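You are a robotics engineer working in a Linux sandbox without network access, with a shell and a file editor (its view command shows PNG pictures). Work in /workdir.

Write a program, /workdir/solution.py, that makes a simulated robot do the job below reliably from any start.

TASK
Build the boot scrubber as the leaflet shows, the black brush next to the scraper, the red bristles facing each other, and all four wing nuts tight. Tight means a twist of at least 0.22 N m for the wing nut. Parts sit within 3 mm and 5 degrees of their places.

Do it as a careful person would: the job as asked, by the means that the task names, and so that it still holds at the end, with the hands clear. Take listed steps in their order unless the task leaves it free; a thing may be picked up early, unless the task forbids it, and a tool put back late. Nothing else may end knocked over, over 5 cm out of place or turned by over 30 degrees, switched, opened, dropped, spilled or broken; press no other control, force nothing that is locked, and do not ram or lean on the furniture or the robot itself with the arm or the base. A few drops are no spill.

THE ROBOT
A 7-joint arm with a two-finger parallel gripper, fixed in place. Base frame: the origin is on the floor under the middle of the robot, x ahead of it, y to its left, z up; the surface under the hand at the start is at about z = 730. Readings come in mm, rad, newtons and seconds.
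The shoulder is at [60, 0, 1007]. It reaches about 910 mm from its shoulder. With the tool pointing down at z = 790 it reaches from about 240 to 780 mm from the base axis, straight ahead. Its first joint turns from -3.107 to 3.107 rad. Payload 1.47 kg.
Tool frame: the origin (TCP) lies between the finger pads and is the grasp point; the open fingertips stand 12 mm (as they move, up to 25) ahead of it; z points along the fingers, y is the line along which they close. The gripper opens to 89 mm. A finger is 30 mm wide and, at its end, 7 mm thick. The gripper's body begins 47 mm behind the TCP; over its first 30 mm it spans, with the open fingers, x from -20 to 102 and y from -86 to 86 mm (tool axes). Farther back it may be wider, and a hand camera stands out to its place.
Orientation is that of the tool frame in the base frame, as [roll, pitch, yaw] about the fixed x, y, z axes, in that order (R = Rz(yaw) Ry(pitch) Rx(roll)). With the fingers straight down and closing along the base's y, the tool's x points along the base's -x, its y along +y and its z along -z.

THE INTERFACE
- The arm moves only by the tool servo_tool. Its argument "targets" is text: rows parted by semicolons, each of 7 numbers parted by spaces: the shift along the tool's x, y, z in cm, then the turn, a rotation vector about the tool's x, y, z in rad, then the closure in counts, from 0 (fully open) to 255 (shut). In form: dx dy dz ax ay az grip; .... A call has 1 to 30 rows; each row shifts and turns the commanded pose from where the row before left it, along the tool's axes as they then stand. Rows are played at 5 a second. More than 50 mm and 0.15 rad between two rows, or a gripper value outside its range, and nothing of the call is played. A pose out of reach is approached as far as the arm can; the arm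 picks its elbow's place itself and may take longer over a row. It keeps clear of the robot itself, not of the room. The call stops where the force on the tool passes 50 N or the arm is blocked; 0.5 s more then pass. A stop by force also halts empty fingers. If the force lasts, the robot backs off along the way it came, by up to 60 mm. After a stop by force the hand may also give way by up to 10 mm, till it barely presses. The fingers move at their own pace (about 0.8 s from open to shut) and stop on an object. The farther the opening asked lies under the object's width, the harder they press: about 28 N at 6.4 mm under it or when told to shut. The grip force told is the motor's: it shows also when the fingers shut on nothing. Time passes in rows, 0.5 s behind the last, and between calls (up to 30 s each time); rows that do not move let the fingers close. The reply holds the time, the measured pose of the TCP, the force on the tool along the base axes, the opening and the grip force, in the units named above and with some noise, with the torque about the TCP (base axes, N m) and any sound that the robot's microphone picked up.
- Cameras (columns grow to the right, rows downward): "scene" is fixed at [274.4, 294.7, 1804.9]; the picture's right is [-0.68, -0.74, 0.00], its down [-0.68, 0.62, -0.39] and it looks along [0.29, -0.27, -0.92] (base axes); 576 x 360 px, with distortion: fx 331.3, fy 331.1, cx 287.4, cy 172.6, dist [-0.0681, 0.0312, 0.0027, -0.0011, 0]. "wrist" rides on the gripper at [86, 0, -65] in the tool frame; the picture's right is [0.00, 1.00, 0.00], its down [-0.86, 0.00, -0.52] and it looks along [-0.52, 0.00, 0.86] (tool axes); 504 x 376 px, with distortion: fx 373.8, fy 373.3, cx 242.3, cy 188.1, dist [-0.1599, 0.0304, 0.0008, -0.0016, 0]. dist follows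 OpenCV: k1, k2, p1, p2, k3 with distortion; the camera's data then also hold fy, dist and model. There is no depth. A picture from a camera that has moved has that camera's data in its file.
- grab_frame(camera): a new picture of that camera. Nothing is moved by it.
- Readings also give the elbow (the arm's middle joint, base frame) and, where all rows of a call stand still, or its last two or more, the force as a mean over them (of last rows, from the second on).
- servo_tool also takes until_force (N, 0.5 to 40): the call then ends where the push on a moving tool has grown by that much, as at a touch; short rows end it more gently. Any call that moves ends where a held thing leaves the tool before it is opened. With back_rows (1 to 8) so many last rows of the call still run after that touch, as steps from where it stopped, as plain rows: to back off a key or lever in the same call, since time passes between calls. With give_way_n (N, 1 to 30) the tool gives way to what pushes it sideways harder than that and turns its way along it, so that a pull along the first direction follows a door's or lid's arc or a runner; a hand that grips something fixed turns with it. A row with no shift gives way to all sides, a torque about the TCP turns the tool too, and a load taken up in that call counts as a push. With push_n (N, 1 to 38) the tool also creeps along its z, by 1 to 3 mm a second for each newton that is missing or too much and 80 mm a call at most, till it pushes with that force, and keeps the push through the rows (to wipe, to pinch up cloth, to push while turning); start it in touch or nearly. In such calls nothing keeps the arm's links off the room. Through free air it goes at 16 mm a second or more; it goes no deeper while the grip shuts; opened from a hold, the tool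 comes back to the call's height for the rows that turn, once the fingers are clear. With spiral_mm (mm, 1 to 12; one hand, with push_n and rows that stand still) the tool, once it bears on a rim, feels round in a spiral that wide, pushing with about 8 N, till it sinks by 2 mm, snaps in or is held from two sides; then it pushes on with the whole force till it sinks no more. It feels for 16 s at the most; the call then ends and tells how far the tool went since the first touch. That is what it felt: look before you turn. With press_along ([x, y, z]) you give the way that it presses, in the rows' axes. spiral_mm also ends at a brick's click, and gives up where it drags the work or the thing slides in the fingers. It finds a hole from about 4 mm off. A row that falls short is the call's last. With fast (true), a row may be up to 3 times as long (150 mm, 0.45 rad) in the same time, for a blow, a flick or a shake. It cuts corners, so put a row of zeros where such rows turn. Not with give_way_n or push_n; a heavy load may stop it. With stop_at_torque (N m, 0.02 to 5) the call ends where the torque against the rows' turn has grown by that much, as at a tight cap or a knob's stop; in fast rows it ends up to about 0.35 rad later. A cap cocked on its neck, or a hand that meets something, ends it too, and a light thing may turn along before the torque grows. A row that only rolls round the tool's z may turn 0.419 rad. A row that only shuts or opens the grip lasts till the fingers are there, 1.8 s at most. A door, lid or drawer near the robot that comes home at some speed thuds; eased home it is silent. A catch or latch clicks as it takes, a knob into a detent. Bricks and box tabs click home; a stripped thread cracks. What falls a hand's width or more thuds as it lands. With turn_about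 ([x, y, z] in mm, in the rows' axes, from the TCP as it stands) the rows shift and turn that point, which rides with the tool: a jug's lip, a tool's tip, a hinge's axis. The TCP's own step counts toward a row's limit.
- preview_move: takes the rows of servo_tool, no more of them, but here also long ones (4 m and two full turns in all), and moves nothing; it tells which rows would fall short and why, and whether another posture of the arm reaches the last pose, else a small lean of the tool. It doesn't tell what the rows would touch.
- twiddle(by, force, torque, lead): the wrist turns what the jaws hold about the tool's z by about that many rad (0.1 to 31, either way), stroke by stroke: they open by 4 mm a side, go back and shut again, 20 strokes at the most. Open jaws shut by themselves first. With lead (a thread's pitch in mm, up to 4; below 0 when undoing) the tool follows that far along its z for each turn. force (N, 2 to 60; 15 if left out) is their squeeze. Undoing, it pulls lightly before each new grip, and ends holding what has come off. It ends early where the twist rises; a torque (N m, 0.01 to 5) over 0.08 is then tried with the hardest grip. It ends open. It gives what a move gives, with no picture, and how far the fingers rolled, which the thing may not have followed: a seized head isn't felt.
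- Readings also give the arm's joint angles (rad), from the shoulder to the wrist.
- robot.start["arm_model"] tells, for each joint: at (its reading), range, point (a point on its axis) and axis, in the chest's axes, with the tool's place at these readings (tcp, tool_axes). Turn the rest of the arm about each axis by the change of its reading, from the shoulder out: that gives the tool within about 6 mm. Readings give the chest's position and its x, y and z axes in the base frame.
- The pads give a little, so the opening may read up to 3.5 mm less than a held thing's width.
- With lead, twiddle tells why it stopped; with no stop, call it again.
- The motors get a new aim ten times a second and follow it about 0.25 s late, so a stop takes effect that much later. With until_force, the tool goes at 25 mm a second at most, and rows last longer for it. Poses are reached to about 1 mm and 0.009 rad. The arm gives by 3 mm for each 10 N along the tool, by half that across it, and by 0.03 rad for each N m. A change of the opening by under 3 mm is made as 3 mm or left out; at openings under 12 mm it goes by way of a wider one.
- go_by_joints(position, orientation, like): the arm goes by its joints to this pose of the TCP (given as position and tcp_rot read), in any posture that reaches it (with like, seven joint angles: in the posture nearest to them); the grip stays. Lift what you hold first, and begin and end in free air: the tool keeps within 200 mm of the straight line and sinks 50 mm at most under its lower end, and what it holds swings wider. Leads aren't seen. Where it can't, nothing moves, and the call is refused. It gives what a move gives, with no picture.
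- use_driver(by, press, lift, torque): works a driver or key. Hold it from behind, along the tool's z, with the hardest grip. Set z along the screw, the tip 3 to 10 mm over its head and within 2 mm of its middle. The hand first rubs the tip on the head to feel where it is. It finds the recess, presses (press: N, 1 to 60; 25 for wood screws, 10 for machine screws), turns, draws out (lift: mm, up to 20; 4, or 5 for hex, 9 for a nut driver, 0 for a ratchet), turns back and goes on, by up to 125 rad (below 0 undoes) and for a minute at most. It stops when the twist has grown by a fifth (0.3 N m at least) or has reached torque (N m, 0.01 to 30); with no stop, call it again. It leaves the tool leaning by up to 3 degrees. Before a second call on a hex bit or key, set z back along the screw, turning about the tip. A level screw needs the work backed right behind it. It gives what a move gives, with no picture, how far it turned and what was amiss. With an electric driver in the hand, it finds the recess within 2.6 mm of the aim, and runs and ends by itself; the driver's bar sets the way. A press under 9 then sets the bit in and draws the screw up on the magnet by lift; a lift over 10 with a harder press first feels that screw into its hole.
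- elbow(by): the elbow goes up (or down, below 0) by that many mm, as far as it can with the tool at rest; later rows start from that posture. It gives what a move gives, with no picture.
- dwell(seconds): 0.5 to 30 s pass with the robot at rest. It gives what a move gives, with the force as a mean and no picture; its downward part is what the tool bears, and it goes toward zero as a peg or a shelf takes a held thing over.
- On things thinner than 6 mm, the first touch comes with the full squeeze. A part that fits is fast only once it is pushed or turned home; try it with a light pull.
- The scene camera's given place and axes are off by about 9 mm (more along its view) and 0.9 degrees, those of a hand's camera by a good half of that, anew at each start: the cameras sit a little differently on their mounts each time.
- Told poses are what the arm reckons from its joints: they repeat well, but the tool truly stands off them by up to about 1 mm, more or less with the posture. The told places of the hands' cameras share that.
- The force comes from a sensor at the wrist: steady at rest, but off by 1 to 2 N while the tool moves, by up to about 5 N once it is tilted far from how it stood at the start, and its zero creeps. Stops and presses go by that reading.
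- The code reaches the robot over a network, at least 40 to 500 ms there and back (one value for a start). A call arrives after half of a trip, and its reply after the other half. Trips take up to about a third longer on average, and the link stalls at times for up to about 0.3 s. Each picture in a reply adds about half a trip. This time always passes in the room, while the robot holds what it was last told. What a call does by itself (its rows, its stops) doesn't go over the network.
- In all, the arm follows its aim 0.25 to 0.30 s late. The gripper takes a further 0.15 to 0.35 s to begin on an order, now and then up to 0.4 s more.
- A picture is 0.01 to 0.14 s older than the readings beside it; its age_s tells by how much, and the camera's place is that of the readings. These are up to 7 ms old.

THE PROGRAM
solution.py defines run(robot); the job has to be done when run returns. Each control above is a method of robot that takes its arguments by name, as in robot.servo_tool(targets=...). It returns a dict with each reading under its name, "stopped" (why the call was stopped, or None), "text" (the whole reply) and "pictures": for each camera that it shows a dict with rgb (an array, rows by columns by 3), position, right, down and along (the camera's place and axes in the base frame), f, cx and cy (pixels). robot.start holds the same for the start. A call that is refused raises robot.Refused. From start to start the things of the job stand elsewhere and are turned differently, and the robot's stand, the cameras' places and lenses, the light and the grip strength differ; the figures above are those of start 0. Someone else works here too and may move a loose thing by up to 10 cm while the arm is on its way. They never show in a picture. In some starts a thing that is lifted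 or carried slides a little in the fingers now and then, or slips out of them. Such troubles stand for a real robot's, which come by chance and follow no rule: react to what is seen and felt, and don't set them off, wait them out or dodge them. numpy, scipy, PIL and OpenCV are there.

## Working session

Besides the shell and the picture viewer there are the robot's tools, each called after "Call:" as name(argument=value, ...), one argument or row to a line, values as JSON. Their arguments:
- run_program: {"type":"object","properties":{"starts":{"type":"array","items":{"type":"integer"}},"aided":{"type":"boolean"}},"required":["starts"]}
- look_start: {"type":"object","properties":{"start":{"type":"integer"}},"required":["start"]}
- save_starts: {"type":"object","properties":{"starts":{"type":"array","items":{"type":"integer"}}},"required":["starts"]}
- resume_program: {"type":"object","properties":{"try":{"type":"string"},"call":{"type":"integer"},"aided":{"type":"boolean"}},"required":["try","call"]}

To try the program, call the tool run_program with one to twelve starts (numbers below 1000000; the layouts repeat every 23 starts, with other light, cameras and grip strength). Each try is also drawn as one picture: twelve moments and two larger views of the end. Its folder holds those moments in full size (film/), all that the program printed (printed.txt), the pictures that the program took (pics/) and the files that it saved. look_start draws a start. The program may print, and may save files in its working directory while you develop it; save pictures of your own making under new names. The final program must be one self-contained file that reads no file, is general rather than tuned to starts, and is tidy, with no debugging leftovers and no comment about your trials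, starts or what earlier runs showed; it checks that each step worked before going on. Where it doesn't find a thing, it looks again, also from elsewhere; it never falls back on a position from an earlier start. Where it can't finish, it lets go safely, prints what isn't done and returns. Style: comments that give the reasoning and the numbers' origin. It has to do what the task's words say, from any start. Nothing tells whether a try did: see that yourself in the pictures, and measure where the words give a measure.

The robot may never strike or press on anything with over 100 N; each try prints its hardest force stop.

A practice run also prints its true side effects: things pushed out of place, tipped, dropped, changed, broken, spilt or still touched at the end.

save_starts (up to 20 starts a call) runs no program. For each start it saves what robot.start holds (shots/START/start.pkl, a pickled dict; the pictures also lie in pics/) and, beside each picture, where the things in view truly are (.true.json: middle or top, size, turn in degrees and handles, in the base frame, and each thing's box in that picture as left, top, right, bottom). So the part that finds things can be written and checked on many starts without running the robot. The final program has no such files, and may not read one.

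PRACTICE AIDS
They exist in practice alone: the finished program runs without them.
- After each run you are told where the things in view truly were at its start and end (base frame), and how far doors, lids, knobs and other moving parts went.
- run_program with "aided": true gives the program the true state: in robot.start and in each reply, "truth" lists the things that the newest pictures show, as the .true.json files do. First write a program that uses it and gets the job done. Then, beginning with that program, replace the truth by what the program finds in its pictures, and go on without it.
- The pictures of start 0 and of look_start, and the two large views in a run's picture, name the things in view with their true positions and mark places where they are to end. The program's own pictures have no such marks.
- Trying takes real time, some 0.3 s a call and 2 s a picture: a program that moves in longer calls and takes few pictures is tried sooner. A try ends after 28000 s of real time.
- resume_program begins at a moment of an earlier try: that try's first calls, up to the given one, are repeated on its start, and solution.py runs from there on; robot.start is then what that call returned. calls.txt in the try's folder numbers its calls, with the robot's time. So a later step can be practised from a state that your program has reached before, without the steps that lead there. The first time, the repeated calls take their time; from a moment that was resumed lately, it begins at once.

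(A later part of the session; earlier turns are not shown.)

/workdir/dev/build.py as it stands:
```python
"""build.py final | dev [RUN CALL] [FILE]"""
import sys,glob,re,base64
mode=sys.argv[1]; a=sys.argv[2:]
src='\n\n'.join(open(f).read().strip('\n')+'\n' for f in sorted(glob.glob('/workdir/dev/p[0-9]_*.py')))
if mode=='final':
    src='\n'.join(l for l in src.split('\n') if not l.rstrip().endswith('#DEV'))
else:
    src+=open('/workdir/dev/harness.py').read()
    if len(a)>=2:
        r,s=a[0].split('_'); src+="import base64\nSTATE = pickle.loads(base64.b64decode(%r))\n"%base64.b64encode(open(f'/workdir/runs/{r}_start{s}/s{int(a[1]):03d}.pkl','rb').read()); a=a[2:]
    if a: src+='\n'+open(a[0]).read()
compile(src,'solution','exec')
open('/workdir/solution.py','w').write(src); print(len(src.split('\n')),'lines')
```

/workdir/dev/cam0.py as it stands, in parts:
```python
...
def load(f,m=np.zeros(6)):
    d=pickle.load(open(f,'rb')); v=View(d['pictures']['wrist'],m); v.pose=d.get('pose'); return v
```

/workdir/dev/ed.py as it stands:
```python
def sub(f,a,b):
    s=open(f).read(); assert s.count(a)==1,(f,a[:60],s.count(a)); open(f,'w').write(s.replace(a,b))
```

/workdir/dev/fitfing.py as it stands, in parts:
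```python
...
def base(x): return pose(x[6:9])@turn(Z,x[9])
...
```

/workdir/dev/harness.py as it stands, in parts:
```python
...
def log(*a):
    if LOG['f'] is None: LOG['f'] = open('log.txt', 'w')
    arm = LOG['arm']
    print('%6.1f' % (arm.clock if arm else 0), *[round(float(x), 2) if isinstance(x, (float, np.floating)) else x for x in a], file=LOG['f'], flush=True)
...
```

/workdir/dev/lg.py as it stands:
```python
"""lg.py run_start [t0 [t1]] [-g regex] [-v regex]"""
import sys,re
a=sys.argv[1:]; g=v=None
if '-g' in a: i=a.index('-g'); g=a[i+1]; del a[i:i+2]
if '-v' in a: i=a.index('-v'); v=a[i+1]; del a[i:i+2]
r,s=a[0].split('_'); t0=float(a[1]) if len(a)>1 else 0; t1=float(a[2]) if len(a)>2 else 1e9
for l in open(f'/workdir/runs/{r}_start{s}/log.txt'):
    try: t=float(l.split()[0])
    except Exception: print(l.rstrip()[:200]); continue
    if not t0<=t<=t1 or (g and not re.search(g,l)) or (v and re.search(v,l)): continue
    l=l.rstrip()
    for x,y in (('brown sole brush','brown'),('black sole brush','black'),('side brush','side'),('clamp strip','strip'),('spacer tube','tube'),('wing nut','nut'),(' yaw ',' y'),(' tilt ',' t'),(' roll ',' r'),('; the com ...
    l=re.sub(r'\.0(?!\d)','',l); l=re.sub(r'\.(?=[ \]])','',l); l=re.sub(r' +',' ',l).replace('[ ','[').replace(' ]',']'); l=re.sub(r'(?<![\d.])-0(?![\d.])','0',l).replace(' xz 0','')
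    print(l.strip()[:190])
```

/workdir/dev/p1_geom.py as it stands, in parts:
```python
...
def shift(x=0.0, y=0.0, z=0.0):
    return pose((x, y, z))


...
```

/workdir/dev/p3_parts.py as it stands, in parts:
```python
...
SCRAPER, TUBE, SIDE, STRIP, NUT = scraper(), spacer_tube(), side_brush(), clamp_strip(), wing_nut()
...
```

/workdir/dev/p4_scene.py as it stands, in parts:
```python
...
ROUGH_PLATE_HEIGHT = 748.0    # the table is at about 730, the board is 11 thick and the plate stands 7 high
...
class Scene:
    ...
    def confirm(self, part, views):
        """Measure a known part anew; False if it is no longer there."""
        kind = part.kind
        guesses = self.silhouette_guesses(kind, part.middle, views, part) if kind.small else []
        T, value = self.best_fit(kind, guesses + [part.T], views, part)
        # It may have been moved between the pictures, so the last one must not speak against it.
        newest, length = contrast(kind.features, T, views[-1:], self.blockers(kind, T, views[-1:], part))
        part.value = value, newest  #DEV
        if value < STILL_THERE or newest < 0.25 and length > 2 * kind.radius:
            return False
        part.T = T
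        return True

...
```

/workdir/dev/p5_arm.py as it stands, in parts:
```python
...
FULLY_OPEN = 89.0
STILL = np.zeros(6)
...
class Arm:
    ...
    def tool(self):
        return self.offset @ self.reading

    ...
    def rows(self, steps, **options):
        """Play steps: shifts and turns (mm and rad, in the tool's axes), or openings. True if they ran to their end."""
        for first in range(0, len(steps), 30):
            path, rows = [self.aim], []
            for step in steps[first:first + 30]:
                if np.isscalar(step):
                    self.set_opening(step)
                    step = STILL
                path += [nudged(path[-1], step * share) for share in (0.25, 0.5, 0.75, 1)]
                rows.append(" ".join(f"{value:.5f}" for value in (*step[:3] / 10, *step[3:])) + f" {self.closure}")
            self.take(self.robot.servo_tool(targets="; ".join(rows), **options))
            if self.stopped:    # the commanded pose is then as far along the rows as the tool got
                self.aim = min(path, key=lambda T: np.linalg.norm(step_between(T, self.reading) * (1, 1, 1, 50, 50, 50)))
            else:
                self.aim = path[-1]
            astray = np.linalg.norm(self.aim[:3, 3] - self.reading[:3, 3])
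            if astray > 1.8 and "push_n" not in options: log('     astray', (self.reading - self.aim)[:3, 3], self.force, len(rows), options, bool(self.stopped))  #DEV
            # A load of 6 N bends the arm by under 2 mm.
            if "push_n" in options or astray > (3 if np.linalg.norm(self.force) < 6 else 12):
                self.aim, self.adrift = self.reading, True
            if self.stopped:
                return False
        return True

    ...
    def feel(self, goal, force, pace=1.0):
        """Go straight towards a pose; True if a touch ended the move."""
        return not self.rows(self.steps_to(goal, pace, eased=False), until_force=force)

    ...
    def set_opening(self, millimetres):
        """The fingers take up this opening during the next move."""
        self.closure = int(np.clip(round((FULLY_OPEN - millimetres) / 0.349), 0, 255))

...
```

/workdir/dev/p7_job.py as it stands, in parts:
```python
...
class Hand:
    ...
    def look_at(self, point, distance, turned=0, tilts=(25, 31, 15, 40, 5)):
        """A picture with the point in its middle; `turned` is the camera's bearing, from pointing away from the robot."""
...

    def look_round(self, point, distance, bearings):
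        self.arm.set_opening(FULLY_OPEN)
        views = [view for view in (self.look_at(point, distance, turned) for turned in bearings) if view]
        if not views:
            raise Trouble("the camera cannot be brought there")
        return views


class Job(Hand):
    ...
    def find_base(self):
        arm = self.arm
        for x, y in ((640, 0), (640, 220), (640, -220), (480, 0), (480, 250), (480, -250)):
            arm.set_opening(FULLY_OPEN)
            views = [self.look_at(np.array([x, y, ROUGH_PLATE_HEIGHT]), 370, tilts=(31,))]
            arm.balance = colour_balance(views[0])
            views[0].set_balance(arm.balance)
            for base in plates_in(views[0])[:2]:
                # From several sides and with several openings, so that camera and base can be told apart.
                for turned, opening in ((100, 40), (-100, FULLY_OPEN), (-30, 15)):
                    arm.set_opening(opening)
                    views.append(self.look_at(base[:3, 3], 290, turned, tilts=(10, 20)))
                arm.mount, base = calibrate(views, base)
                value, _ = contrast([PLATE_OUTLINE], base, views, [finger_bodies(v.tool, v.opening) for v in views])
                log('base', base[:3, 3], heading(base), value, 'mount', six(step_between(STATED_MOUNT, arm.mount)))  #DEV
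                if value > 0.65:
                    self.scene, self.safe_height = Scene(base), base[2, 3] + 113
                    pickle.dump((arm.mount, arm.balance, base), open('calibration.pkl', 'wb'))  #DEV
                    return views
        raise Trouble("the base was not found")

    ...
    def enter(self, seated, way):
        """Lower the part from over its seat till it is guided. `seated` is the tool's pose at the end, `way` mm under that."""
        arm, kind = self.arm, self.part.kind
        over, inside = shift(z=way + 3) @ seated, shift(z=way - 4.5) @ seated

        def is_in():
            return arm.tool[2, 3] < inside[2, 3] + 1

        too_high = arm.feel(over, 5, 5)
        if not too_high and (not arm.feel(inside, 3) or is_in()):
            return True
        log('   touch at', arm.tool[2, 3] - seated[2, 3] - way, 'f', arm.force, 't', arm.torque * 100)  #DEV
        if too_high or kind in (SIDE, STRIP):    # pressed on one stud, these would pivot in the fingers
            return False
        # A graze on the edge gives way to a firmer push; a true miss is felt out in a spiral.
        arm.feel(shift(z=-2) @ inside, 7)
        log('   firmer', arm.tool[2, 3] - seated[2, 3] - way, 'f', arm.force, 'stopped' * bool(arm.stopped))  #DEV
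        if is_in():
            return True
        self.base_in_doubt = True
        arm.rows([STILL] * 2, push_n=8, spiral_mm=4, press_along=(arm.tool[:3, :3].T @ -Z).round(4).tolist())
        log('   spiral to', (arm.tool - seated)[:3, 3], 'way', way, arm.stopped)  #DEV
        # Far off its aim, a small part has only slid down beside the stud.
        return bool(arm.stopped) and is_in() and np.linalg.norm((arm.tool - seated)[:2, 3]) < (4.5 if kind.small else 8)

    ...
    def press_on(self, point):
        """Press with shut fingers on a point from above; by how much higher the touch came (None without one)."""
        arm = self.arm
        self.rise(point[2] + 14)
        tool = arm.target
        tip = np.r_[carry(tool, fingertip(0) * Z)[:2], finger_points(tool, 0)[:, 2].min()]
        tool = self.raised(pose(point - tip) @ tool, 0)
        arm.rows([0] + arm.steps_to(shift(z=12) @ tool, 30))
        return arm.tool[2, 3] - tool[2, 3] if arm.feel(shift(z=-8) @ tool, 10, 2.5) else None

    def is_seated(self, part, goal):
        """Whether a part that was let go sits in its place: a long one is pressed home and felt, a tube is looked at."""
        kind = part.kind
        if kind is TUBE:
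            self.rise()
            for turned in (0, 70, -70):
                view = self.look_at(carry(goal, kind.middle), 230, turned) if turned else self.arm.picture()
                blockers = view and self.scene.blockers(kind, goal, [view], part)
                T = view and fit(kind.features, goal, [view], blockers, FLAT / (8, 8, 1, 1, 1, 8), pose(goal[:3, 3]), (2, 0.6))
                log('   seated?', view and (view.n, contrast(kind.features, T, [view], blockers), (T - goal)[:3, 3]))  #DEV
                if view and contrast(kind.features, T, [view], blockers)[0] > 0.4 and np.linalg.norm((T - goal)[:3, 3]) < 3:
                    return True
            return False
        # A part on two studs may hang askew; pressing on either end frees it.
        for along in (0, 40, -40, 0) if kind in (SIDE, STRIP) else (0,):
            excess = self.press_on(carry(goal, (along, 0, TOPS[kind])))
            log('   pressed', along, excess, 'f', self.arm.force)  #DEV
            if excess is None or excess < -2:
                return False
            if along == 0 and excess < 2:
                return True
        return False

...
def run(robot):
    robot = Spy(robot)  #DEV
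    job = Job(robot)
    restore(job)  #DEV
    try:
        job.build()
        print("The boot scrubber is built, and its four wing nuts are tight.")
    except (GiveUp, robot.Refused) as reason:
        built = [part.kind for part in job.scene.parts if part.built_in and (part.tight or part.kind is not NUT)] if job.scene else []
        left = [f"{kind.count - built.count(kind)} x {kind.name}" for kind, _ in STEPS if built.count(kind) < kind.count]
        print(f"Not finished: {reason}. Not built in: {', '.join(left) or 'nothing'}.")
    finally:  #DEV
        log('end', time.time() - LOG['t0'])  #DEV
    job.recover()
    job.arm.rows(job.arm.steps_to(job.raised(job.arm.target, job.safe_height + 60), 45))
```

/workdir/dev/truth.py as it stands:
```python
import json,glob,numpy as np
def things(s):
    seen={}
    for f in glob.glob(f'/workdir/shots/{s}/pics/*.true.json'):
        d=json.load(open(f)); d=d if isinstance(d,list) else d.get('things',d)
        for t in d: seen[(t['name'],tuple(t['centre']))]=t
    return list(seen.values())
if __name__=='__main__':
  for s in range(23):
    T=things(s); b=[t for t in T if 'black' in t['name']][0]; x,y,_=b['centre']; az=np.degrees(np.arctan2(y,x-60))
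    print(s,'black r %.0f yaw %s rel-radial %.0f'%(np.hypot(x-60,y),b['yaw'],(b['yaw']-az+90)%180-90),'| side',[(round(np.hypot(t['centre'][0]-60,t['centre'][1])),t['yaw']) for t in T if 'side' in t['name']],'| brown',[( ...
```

Call:
run_program(
  starts=[8,31,7,0],
  aided=true,
)

```text
start 8: the program ran to its end; ended at 285 s after 147 calls; force stops 0; side effects: none; picture: runs/017_start8/film.png
truly, at the start (base frame, mm): black sole brush middle [831.0, -184.0, 755.0], turned -93.0 degrees; brown sole brush middle [706.0, -159.0, 760.0], turned -90.0 degrees; brown sole brush middle [634.0, -159.0, 760.0], turned -90.0 degrees; mud scraper middle [573.0, -159.0, 766.0], turned -90.0 degrees; side brush middle [698.0, 487.0, 758.0], turned -90.0 degrees; clamp strip middle [698.0, 313.0, 751.0], turned -90.0 degrees; side brush middle [659.0, 398.0, 758.0], turned -101.0 degrees; clamp strip middle [698.0, -31.0, 751.0], turned -90.0 degrees; spacer tube middle [574.0, 471.0, 759.0], turned 12.0 degrees; spacer tube middle [468.0, 500.0, 739.0], turned 100.0 degrees; spacer tube middle [466.0, 232.0, 739.0], turned 92.0 degrees; spacer tube middle [494.0, 300.0, 759.0], turned 146.0 degrees; wing nut middle [473.0, 3.0, 738.0], turned 120.0 degrees; wing nut middle [544.0, -49.0, 749.0], turned -20.0 degrees; wing nut middle [484.0, -165.0, 740.0], turned -81.0 degrees; wing nut middle [475.0, -212.0, 738.0], turned -14.0 degrees
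truly, at the end (base frame, mm): black sole brush middle [623.0, 141.0, 767.0], turned -90.0 degrees; brown sole brush middle [748.0, 141.0, 767.0], turned 90.0 degrees; brown sole brush middle [686.0, 141.0, 767.0], turned -90.0 degrees; mud scraper middle [573.0, -159.0, 766.0], turned -90.0 degrees; side brush middle [698.0, 487.0, 758.0], turned -90.0 degrees; clamp strip middle [698.0, 313.0, 751.0], turned -90.0 degrees; side brush middle [659.0, 398.0, 758.0], turned -101.0 degrees; clamp strip middle [698.0, -31.0, 751.0], turned -90.0 degrees; spacer tube middle [574.0, 471.0, 759.0], turned 12.0 degrees; spacer tube middle [468.0, 500.0, 739.0], turned 100.0 degrees; spacer tube middle [466.0, 232.0, 739.0], turned 92.0 degrees; spacer tube middle [494.0, 300.0, 759.0], turned 146.0 degrees; wing nut middle [473.0, 3.0, 738.0], turned 120.0 degrees; wing nut middle [544.0, -49.0, 749.0], turned -20.0 degrees; wing nut middle [484.0, -165.0, 740.0], turned -81.0 degrees; wing nut middle [475.0, -212.0, 738.0], turned -14.0 degrees
The boot scrubber is built, and its four wing nuts are tight.

start 31: the program ran to its end; ended at 215 s after 104 calls; force stops 0; side effects: none; picture: runs/017_start31/film.png
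truly, at the start (base frame, mm): black sole brush middle [831.0, -184.0, 755.0], turned -93.0 degrees; brown sole brush middle [706.0, -159.0, 760.0], turned -90.0 degrees; brown sole brush middle [634.0, -159.0, 760.0], turned -90.0 degrees; mud scraper middle [573.0, -159.0, 766.0], turned -90.0 degrees; side brush middle [698.0, 488.0, 758.0], turned -90.0 degrees; clamp strip middle [698.0, 313.0, 751.0], turned -90.0 degrees; side brush middle [659.0, 398.0, 758.0], turned -101.0 degrees; clamp strip middle [698.0, -31.0, 751.0], turned -90.0 degrees; spacer tube middle [574.0, 471.0, 759.0], turned 12.0 degrees; spacer tube middle [468.0, 500.0, 739.0], turned 100.0 degrees; spacer tube middle [466.0, 232.0, 739.0], turned 92.0 degrees; spacer tube middle [494.0, 300.0, 759.0], turned 146.0 degrees; wing nut middle [473.0, 3.0, 738.0], turned 120.0 degrees; wing nut middle [544.0, -48.0, 749.0], turned -20.0 degrees; wing nut middle [484.0, -165.0, 740.0], turned -81.0 degrees; wing nut middle [475.0, -212.0, 738.0], turned -14.0 degrees
truly, at the end (base frame, mm): black sole brush middle [623.0, 141.0, 767.0], turned -90.0 degrees; brown sole brush middle [747.0, 141.0, 767.0], turned -90.0 degrees; brown sole brush middle [685.0, 141.0, 767.0], turned 90.0 degrees; mud scraper middle [573.0, -159.0, 766.0], turned -90.0 degrees; side brush middle [698.0, 488.0, 758.0], turned -90.0 degrees; clamp strip middle [698.0, 313.0, 751.0], turned -90.0 degrees; side brush middle [659.0, 398.0, 758.0], turned -101.0 degrees; clamp strip middle [698.0, -31.0, 751.0], turned -90.0 degrees; spacer tube middle [574.0, 471.0, 759.0], turned 12.0 degrees; spacer tube middle [468.0, 500.0, 739.0], turned 100.0 degrees; spacer tube middle [466.0, 232.0, 739.0], turned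 92.0 degrees; spacer tube middle [494.0, 300.0, 759.0], turned 146.0 degrees; wing nut middle [473.0, 3.0, 738.0], turned 120.0 degrees; wing nut middle [544.0, -48.0, 749.0], turned -20.0 degrees; wing nut middle [484.0, -165.0, 740.0], turned -81.0 degrees; wing nut middle [475.0, -212.0, 738.0], turned -14.0 degrees
The boot scrubber is built, and its four wing nuts are tight.

start 7: the program ran to its end; ended at 206 s after 108 calls; force stops 0; side effects: none; picture: runs/017_start7/film.png
truly, at the start (base frame, mm): black sole brush middle [820.0, -226.0, 759.0], turned 134.0 degrees; brown sole brush middle [706.0, -259.0, 760.0], turned -90.0 degrees; brown sole brush middle [634.0, -259.0, 760.0], turned -90.0 degrees; mud scraper middle [573.0, -259.0, 766.0], turned -90.0 degrees; side brush middle [698.0, 388.0, 758.0], turned -90.0 degrees; clamp strip middle [698.0, 213.0, 751.0], turned -90.0 degrees; side brush middle [698.0, 296.0, 758.0], turned -90.0 degrees; clamp strip middle [698.0, -131.0, 751.0], turned -90.0 degrees; spacer tube middle [562.0, 462.0, 739.0], turned 6.0 degrees; spacer tube middle [578.0, 337.0, 759.0], turned 58.0 degrees; spacer tube middle [443.0, 261.0, 748.0], turned 3.0 degrees; spacer tube middle [494.0, 324.0, 759.0], turned 109.0 degrees; wing nut middle [424.0, -123.0, 738.0], turned 158.0 degrees; wing nut middle [477.0, -143.0, 738.0], turned -100.0 degrees; wing nut middle [460.0, -233.0, 738.0], turned 150.0 degrees; wing nut middle [465.0, -293.0, 738.0], turned -154.0 degrees
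truly, at the end (base frame, mm): black sole brush middle [623.0, 41.0, 767.0], turned 90.0 degrees; brown sole brush middle [685.0, 41.0, 767.0], turned 90.0 degrees; brown sole brush middle [747.0, 41.0, 767.0], turned -90.0 degrees; mud scraper middle [573.0, -259.0, 766.0], turned -90.0 degrees; side brush middle [698.0, 388.0, 758.0], turned -90.0 degrees; clamp strip middle [698.0, 213.0, 751.0], turned -90.0 degrees; side brush middle [698.0, 296.0, 758.0], turned -90.0 degrees; clamp strip middle [698.0, -131.0, 751.0], turned -90.0 degrees; spacer tube middle [562.0, 462.0, 739.0], turned 6.0 degrees; spacer tube middle [578.0, 337.0, 759.0], turned 58.0 degrees; spacer tube middle [443.0, 261.0, 748.0], turned 3.0 degrees; spacer tube middle [494.0, 324.0, 759.0], turned 109.0 degrees; wing nut middle [424.0, -123.0, 738.0], turned 158.0 degrees; wing nut middle [477.0, -143.0, 738.0], turned -100.0 degrees; wing nut middle [460.0, -233.0, 738.0], turned 150.0 degrees; wing nut middle [465.0, -293.0, 738.0], turned -154.0 degrees
The boot scrubber is built, and its four wing nuts are tight.

start 0: the program ran to its end; ended at 198 s after 90 calls; force stops 0; side effects: none; picture: runs/017_start0/film.png
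truly, at the start (base frame, mm): black sole brush middle [802.0, -286.0, 760.0], turned 32.0 degrees; brown sole brush middle [706.0, -309.0, 760.0], turned -90.0 degrees; brown sole brush middle [634.0, -309.0, 760.0], turned -90.0 degrees; mud scraper middle [573.0, -309.0, 766.0], turned -90.0 degrees; side brush middle [698.0, 337.0, 758.0], turned -90.0 degrees; clamp strip middle [698.0, 163.0, 751.0], turned -90.0 degrees; side brush middle [698.0, 245.0, 758.0], turned -90.0 degrees; clamp strip middle [698.0, -181.0, 751.0], turned -90.0 degrees; spacer tube middle [552.0, 324.0, 759.0], turned -169.0 degrees; spacer tube middle [533.0, 290.0, 759.0], turned -90.0 degrees; spacer tube middle [524.0, 27.0, 759.0], turned -95.0 degrees; spacer tube middle [571.0, 246.0, 759.0], turned -4.0 degrees; wing nut middle [432.0, -208.0, 738.0], turned 16.0 degrees; wing nut middle [483.0, -239.0, 739.0], turned 168.0 degrees; wing nut middle [449.0, -323.0, 738.0], turned 27.0 degrees; wing nut middle [467.0, -380.0, 738.0], turned -81.0 degrees
truly, at the end (base frame, mm): black sole brush middle [623.0, -9.0, 767.0], turned -90.0 degrees; brown sole brush middle [748.0, -9.0, 767.0], turned -90.0 degrees; brown sole brush middle [686.0, -9.0, 767.0], turned -90.0 degrees; mud scraper middle [573.0, -309.0, 766.0], turned -90.0 degrees; side brush middle [698.0, 337.0, 758.0], turned -90.0 degrees; clamp strip middle [698.0, 163.0, 751.0], turned -90.0 degrees; side brush middle [698.0, 245.0, 758.0], turned -90.0 degrees; clamp strip middle [698.0, -181.0, 751.0], turned -90.0 degrees; spacer tube middle [552.0, 324.0, 759.0], turned -169.0 degrees; spacer tube middle [533.0, 290.0, 759.0], turned -90.0 degrees; spacer tube middle [524.0, 27.0, 759.0], turned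 -95.0 degrees; spacer tube middle [571.0, 246.0, 759.0], turned -4.0 degrees; wing nut middle [467.0, -380.0, 738.0], turned -81.0 degrees; scrubber base middle [673.0, -9.0, 788.0], turned -90.0 degrees; boot scrubber job board middle [653.0, -9.0, 742.0], turned -90.0 degrees; boot scrubber leaflet middle [928.0, 259.0, 863.0], turned -90.0 degrees
The boot scrubber is built, and its four wing nuts are tight.
```

```bash
cd /workdir/dev; python3 lg.py 017_8 35 | cut -c1-170; for s in 31 7 0; do echo == $s; python3 lg.py 017_$s 35 -g 'TROUBLE|SOUND|touch at|firmer|spiral|DOUBT|not confirmed|shove|pushed|astray|stage|put down|in hand' | cut -c1-170; done
```

```text
42.6 seen 9 brown [634 -158.8 760.7] y90 t0 (0.9132937788963318 0.9132937788963318) | [634 -159 760] y-90 t0
47.2 seen 10 brown [634 -159 760.6] y90 t0 (0.7644355297088623 0.6052606105804443) | [634 -159 760] y-90 t0
47.2 plan final y90 t0 r0 w 40 58 cost 0 -> [685 141.9 748.7] y90 t0 r0
52.9 grip 40 off [0 -0.5 0.2] f [0.1 0 0.2]
57.5 in hand 11 [0.9 0.2 -0.2] [0.91 76] w 40 brown [684.6 141.4 880.2] y90 t0 | [685 140 879] y-90 t0
63.2 lowered [0 0.1 5.9] drop 4.13 f [0 0 -0.4]
69.6 pressed 0 1.03 f [-0.6 0 0.8]
73.2 found brown [706.1 -158.4 760.7] y90 t0 0.96 | [706 -159 760] y-90 t0
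73.2 fetch brown [706.1 -158.4 760.7] y90 t0 call 36
75.2 seen 13 brown [706.1 -158.6 760.7] y90 t0 (0.9381195306777954 0.9381195306777954) | [706 -159 760] y-90 t0
79.8 not confirmed 14 brown [706.1 -158.6 760.7] y90 t0 (0.46964889764785767 0.0033763539977371693) | [763 -161 760] y-91 t0
79.8 TROUBLE it is not where it was
84.5 found brown [764.2 -160.8 760.7] y89 t0 0.94 | [763 -161 760] y-91 t0
84.5 fetch brown [764.2 -160.8 760.7] y89 t0 call 44
86.2 seen 16 brown [763.2 -160.1 760.7] y89 t0 (0.9468929171562195 0.9468929171562195) | [763 -161 760] y-91 t0
91 seen 17 brown [763 -160 760.6] y89 t0 (0.8490450978279114 0.7527205348014832) | [763 -161 760] y-91 t0
91 plan final y-91 t15 r0 w 40 58 cost 15 -> [747 142.1 748.8] y90 t15 r0
96.3 grip 40 off [0.4 -0.5 -0.5] f [-0.3 0.3 -0.1]
102.2 in hand 18 [0.7 0.1 0.1] [0.8 68] w 40 brown [745.4 142.8 901.2] y-90 t0 | [746 141 900] y90 t0
107.1 astray [0.1 0.6 2.3] [-1.2 -0.4 2.1] 8 {'until_force': 3} False
107.9 astray [0 0.6 3.1] [-2.4 -0.7 3.8] 1 {'until_force': 14} False
107.9 lowered [0 0.6 7.6] drop 3.53 f [-2.4 -0.7 3.8]
110.7 astray [0.2 0.2 -3.9] [0.1 -0.2 -0.1] 2 {} False
112.4 astray [0.5 -0.8 1.8] [0 -0.3 0.1] 2 {} False
114.8 astray [0.5 0.1 8.4] [-3.3 -0.5 9.1] 9 {'until_force': 10} False
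114.8 pressed 0 None f [-3.3 -0.5 9.1]
114.8 TROUBLE it does not sit in its place
116.6 astray [0.6 0.1 9] [-0.3 -0.4 2.4] 1 {} False
117.8 astray [-0.6 -1.2 -7.6] [0.2 -0.6 -0.3] 3 {} False
129.2 base checked 0.94 [-0.2 -0.1 0 0 0 0]
129.2 fetch brown [747 142.7 775.4] y-90 t0 call 71
137.9 seen 23 brown [747.4 142.1 767.7] y-90 t0 (0.9416684508323669 0.9298409223556519) | [747 141 767] y90 t0
143.9 seen 24 brown [747.4 141.9 767.7] y-89 t0 (0.8259188532829285 0.7209014892578125) | [747 141 767] y90 t0
143.9 plan final y91 t10 r0 w 40 50 cost 77.5 -> [747 142.1 748.8] y90 t10 r0
149.1 grip 40 off [-0.1 -0.3 -0.7] f [-1.2 -0.6 0.7]
151.5 in hand 25 [1.1 0.1 0] [0.83 72] w 40 brown [744.9 142.9 881.4] y-90 t0 | [745 142 881] y90 t0
157.5 lowered [-0.2 -0.4 2.7] drop 0 f [-0.9 -0.5 1.3]
164.2 pressed 0 0.67 f [-0.1 -0.2 1.2]
164.2 fetch black [831.3 -183.1 756] y88 t23 call 91
168.8 seen 26 black [831 -183.5 756.3] y88 t23 (0.7453514337539673 0.7453514337539673) | [831 -184 755] y-93 t24
181.9 seen 27 black [830.7 -183.4 756] y88 t23 (0.8382880091667175 0.9567868709564209) | [831 -184 755] y-93 t24
181.9 shove y-2 t40 r0 [777.3 -225.1 771.7] [88.9 -3.9 0]
207 pushed [89.4 -3.8 -0.9] [0.2 0.3 -0.3] None
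209.4 fetch black [861.9 -189 755.9] y150 t6 xz 5 call 104
213.3 seen 29 black [878 -173.8 754.3] y128 t5 xz 1 (0.9967455267906189 0.9931740760803223) | [877 -175 749] y-53 t0
213.3 TROUBLE the hand cannot get at it
213.3 fetch black [878 -173.8 754.3] y128 t5 xz 1 call 108
224 seen 31 black [877.1 -174.5 750.3] y128 t0 (0.9999696612358093 1) | [877 -175 749] y-53 t0
228 seen 32 black [876.9 -174.4 750.4] y128 t0 (0.9116224646568298 0.8552743792533875) | [877 -175 749] y-53 t0
228 plan stage y-60 t29 r-14 w 44 70 cost 165.2 rough -> [403.7 -118.8 730.7] y20 t29 r-14
234 grip 40.7 off [0.8 0.8 -0.6] f [0.5 0.5 1.4]
239.4 in hand 33 [0 0 0] [0 0] w 40.5 black [403 -119 880.6] y-152 t0 | [403 -120 880] y27 t1
244.3 put down dz 0.45 True
247.1 fetch black [403.3 -118.6 750.2] y-152 t0 call 125
252.1 seen 34 black [404.7 -118.2 749.9] y-153 t0 (0.924992561340332 0.924992561340332) | [404 -119 749] y27 t0
252.1 found nut [484.5 -164.6 740.6] y-80 t153 0.94 | [484 -165 740] y-81 t154
257 seen 35 black [404.4 -118.4 750] y-153 t0 (0.8839172124862671 0.8196300268173218) | [404 -119 749] y27 t0
257 plan final y-153 t10 r0 w 40 58 cost 10 -> [623 141.8 748.7] y90 t10 r0
262.6 grip 40 off [0.4 0 -0.2] f [-0.4 0 1]
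269.4 in hand 36 [1 0.1 0] [0.65 72] w 40 black [623.1 142.5 880.8] y90 t0 | [623 142 880] y-90 t0
275.1 lowered [-0.2 -0.3 4.8] drop 3.81 f [0.3 -0.1 -0.2]
281 pressed 0 0.85 f [0.3 0 1.1]
281 end 431.37
== 31
58.4 in hand 11 [1.3 0.2 -0.2] [0.9 76] w 40 brown [684.4 142.2 878.6] y-90 t1 | [684 142 880] y90 t0
90 in hand 14 [0 0 0] [0.69 68] w 40 brown [745 140.7 879.9] y90 t0 | [744 141 881] y-90 t0
95.3 astray [0.4 -0.4 2.1] [0.7 1.8 0.7] 8 {'until_force': 3} False
118.4 shove y-2 t40 r0 [777.3 -225.4 770] [88.9 -3.7 0]
144 pushed [88.4 -3.2 0.7] [0.3 -0.2 -0.5] None
155.3 plan stage y-60 t29 r-14 w 44 70 cost 165.2 rough -> [403 -119.9 728.6] y20 t29 r-14
167.2 in hand 20 [0 0 0] [0 0] w 40.8 black [402.9 -119.4 878.5] y-152 t0 | [402 -120 879] y27 t1
172.4 put down dz 1.7 True
199 in hand 23 [-0.8 -0.1 0] [0.6 68] w 40 black [622.4 140 878.5] y90 t0 | [622 140 876] y-90 t1
== 7
50.9 not confirmed 10 brown [635.3 -257.2 760.6] y90 t0 (0.46073582768440247 0.0042135524563491344) | [610 -289 760] y-85 t0
50.9 TROUBLE it is not where it was
75.4 in hand 14 [1.2 0.1 -0.1] [0.92 74] w 40 brown [686.2 43.6 880.4] y-90 t0 | [685 42 880] y90 t0
116.7 in hand 21 [0 0 0] [0 0] w 40 brown [748.1 44.5 880.2] y90 t0 | [748 42 880] y-90 t0
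122.5 touch at -3.42 f [-0.1 0 -0.7] t [-6 4 0]
124.1 firmer -5.42 f [-0.2 0.3 -0.6]
141.5 plan stage y-42 t22 r8 w 40 58 cost 44.4 -> [404.2 -17.5 730.6] y74 t30 r0
154.5 in hand 24 [0 0 0] [0 0] w 40 black [404.8 -17 900.7] y-106 t0 | [404 -18 899] y-106 t0
160.3 put down dz 0.31 True
187.2 in hand 27 [-0.4 0 0] [0.62 64] w 40 black [624.8 41.9 881] y90 t0 | [624 40 880] y90 t0
193 touch at -2.48 f [-0.4 -0.2 -0.6] t [3 1 -3]
194.7 firmer -5.58 f [-0.7 -0.2 1.4]
== 0
65.5 in hand 11 [1.3 0.2 -0.2] [0.9 76] w 39.9 brown [685.1 -11.2 879.6] y90 t0 | [684 -9 880] y-90 t0
104.6 in hand 15 [0 0 0] [0 0] w 39.9 brown [747.8 -9.8 879.8] y90 t0 | [747 -8 880] y-90 t0
130 plan stage y32 t30 r0 w 40 58 cost 66 -> [403.8 -110.9 730.4] y52 t30 r0
142 in hand 18 [0 0 0] [0 0] w 39.9 black [404.2 -110.5 880.3] y52 t0 | [404 -110 879] y51 t0
148.6 put down dz 0.81 True
178.5 in hand 21 [0.2 0 0] [0.85 72] w 39.9 black [624.1 -10.5 880.2] y-90 t0 | [623 -9 879] y-90 t0
```

```bash
cd /workdir/dev; python3 - <<'E'
from truth import things
import collections,glob,json,cv2,numpy as np,pickle
c=collections.Counter()
for s in range(26):
    for t in things(s): c[t['name']]+=1
print(c)
ims=[]
for s in range(12):
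    st=pickle.load(open(f'../shots/{s}/start.pkl','rb')); p=st['pictures']['scene']; im=np.ascontiguousarray(p['rgb']).copy()
    y0=[t['centre'][1] for t in things(s) if 'scraper' in t['name']][0]+300
    P=np.array([(330,y0-370,730),(330,y0+370,730),(550,y0+370,730),(550,y0-370,730)],float)-p['position']
    u=np.c_[P@p['right'],P@p['down']]/(P@np.array(p['along']))[:,None]*p['f']+[p['cx'],p['cy']]
    cv2.polylines(im,[u.astype(np.int32)],True,(255,0,255),1); cv2.putText(im,str(s),(100,30),0,.7,(255,255,0),2); ims.append(im[10:350,90:560])
cv2.imwrite('../pics/t.png',np.vstack([np.hstack(ims[i:i+4]) for i in range(0,12,4)])[:,:,::-1])
E
```

```text
Counter({'spacer tube': 104, 'wing nut': 104, 'brown sole brush': 52, 'side brush': 52, 'clamp strip': 52, 'black sole brush': 26, 'mud scraper': 26})
```

View /workdir/pics/t.png

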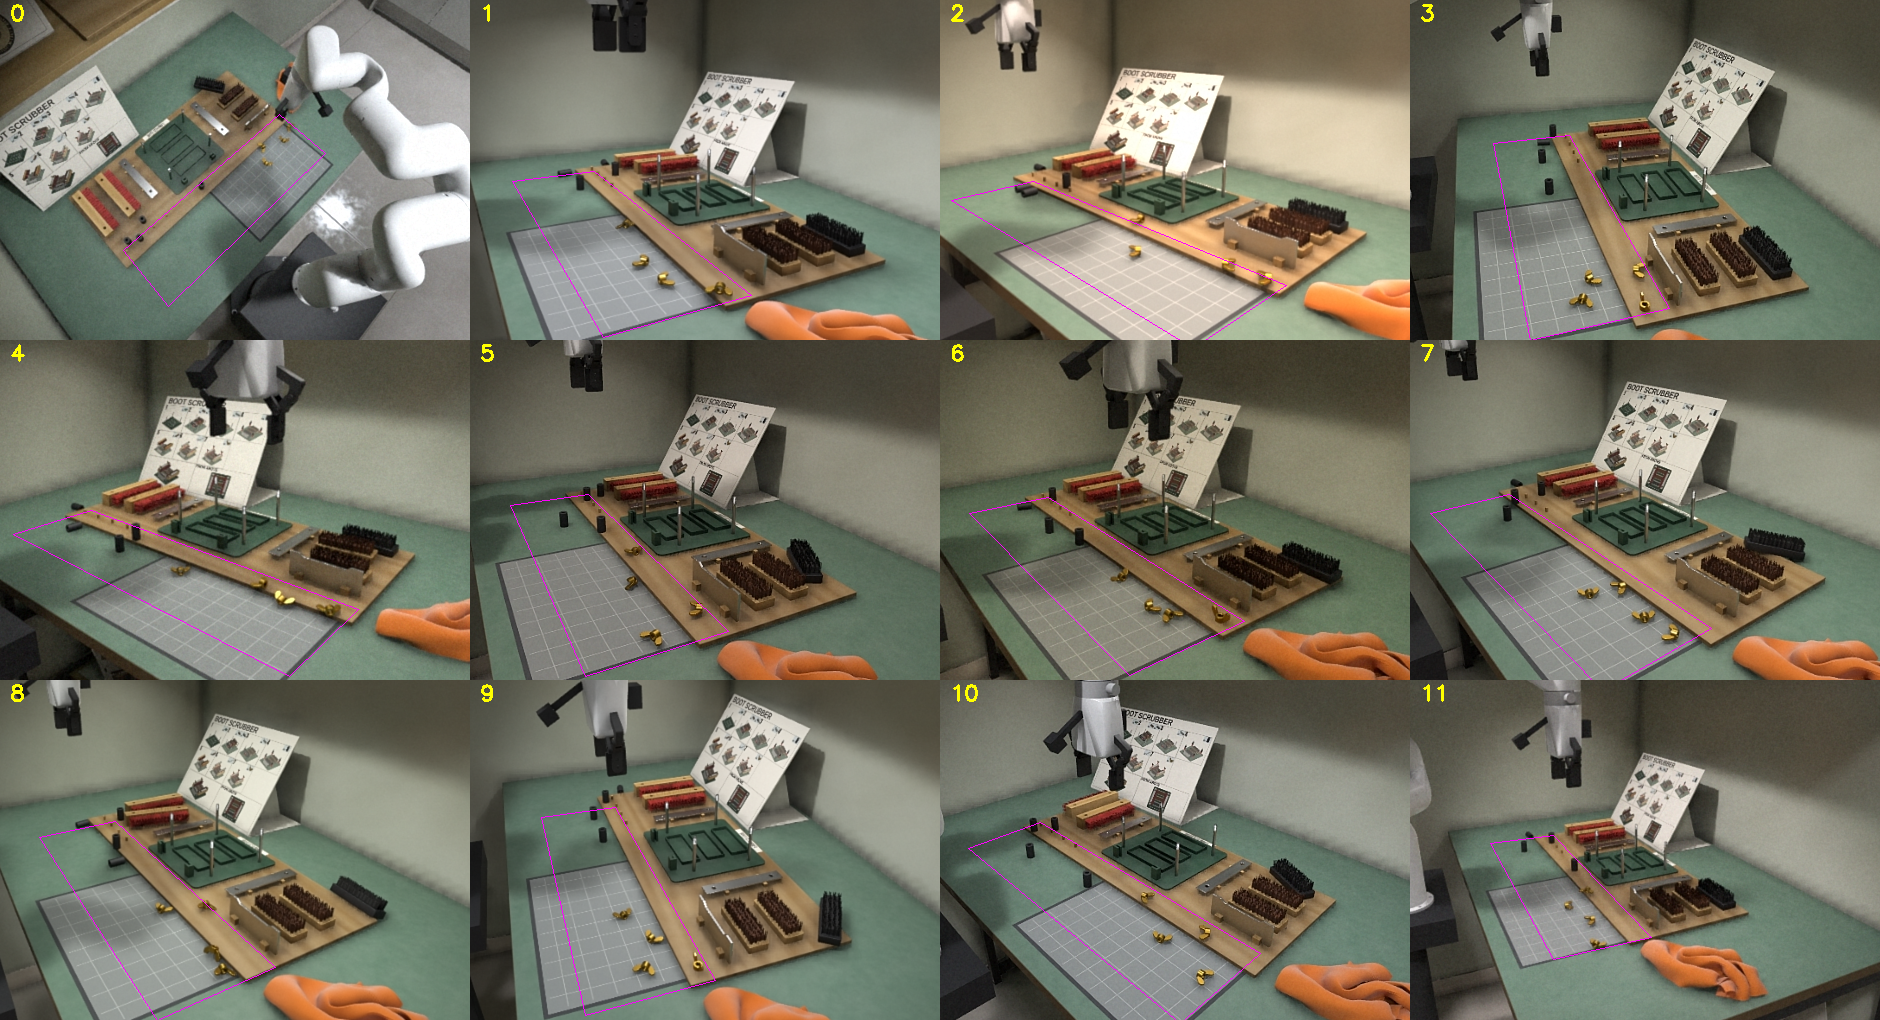

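```bash
cd /workdir/dev; python3 - <<'E'
from ed import sub
sub('p5_arm.py','''            astray = np.linalg.norm(self.aim[:3, 3] - self.reading[:3, 3])
            if astray > 1.8 and "push_n" not in options: log('     astray', (self.reading - self.aim)[:3, 3], self.force, len(rows), options, bool(self.stopped))  #DEV
            # A load of 6 N bends the arm by under 2 mm.
            if "push_n" in options or astray > (3 if np.linalg.norm(self.force) < 6 else 12):
''','''            if np.linalg.norm((self.aim - self.reading)[:3, 3]) > 2.5 and "push_n" not in options: log('     astray', (self.reading - self.aim)[:3, 3], self.force, len(rows), options, bool(self.stopped))  #DEV
            if "push_n" in options or np.linalg.norm((self.aim - self.reading)[:3, 3]) > 18:
''')
s=open('p7_job.py').read()
a=s.index('        over, inside = shift(z=way + 3)'); b=s.index("        self.base_in_doubt = True\n        arm.rows([STILL] * 2, push_n")
s=s[:a]+'''        mouth = shift(z=way) @ seated

        def is_in():    # told by the reading: far out, the arm gives by a millimetre a newton before a touch ends a move
            return arm.tool[2, 3] < mouth[2, 3] - 3.5

        if arm.feel(shift(z=3) @ mouth, 5, 5):
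            log('   too high', arm.tool[2, 3] - mouth[2, 3], 'f', arm.force)  #DEV
            return False
        arm.feel(shift(z=-6.5) @ mouth, 3)
        if is_in():
            return True
        log('   touch at', arm.tool[2, 3] - mouth[2, 3], 'f', arm.force, 't', arm.torque * 100)  #DEV
        if kind in (SIDE, STRIP):    # pressed on one stud, these would pivot in the fingers
            return False
        # A graze on the edge gives way to a firmer push; a true miss is felt out in a spiral.
        arm.feel(shift(z=-9) @ mouth, 7)
        log('   firmer', arm.tool[2, 3] - mouth[2, 3], 'f', arm.force, 'stopped' * bool(arm.stopped))  #DEV
        if is_in():
            return True
'''+s[b:]
open('p7_job.py','w').write(s)
sub('p7_job.py','''from above; by how much higher the touch came (None without one)."""''','''from above, and return by how much higher they got no farther."""''')
sub('p7_job.py','''        return arm.tool[2, 3] - tool[2, 3] if arm.feel(shift(z=-8) @ tool, 10, 2.5) else None
''','''        arm.feel(shift(z=-12) @ tool, 10, 2.5)
        return arm.tool[2, 3] - tool[2, 3]
''')
sub('p7_job.py',"            if excess is None or excess < -2:","            if excess < -2:")
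sub('p4_scene.py',"part.value = value, newest  #DEV","part.value = np.round([value, newest], 2).tolist()  #DEV")
sub('p7_job.py','''            arm.set_opening(FULLY_OPEN)
            views = [self.look_at(np.array([x, y, ROUGH_PLATE_HEIGHT]), 370, tilts=(31,))]
''','''            views = self.look_round(np.array([x, y, ROUGH_PLATE_HEIGHT]), 370, (0,), tilts=(31, 20, 40))
''')
sub('p7_job.py','''                    arm.set_opening(opening)
                    views.append(self.look_at(base[:3, 3], 290, turned, tilts=(10, 20)))
''','''                    views += self.look_round(base[:3, 3], 290, (turned,), opening, tilts=(10, 20, 31))
''')
sub('p7_job.py','''    def look_round(self, point, distance, bearings):
        self.arm.set_opening(FULLY_OPEN)
        views = [view for view in (self.look_at(point, distance, turned) for turned in bearings) if view]
''','''    def look_round(self, point, distance, bearings, opening=FULLY_OPEN, **options):
        self.arm.set_opening(opening)
        views = [view for view in (self.look_at(point, distance, turned, **options) for turned in bearings) if view]
''')
sub('p7_job.py','''    except (GiveUp, robot.Refused) as reason:
''','''    except Exception as reason:    # whatever went wrong, what is held has to be put down
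        log(traceback.format_exc())  #DEV
''')
E
python3 build.py dev
```

```text
2017 lines
```

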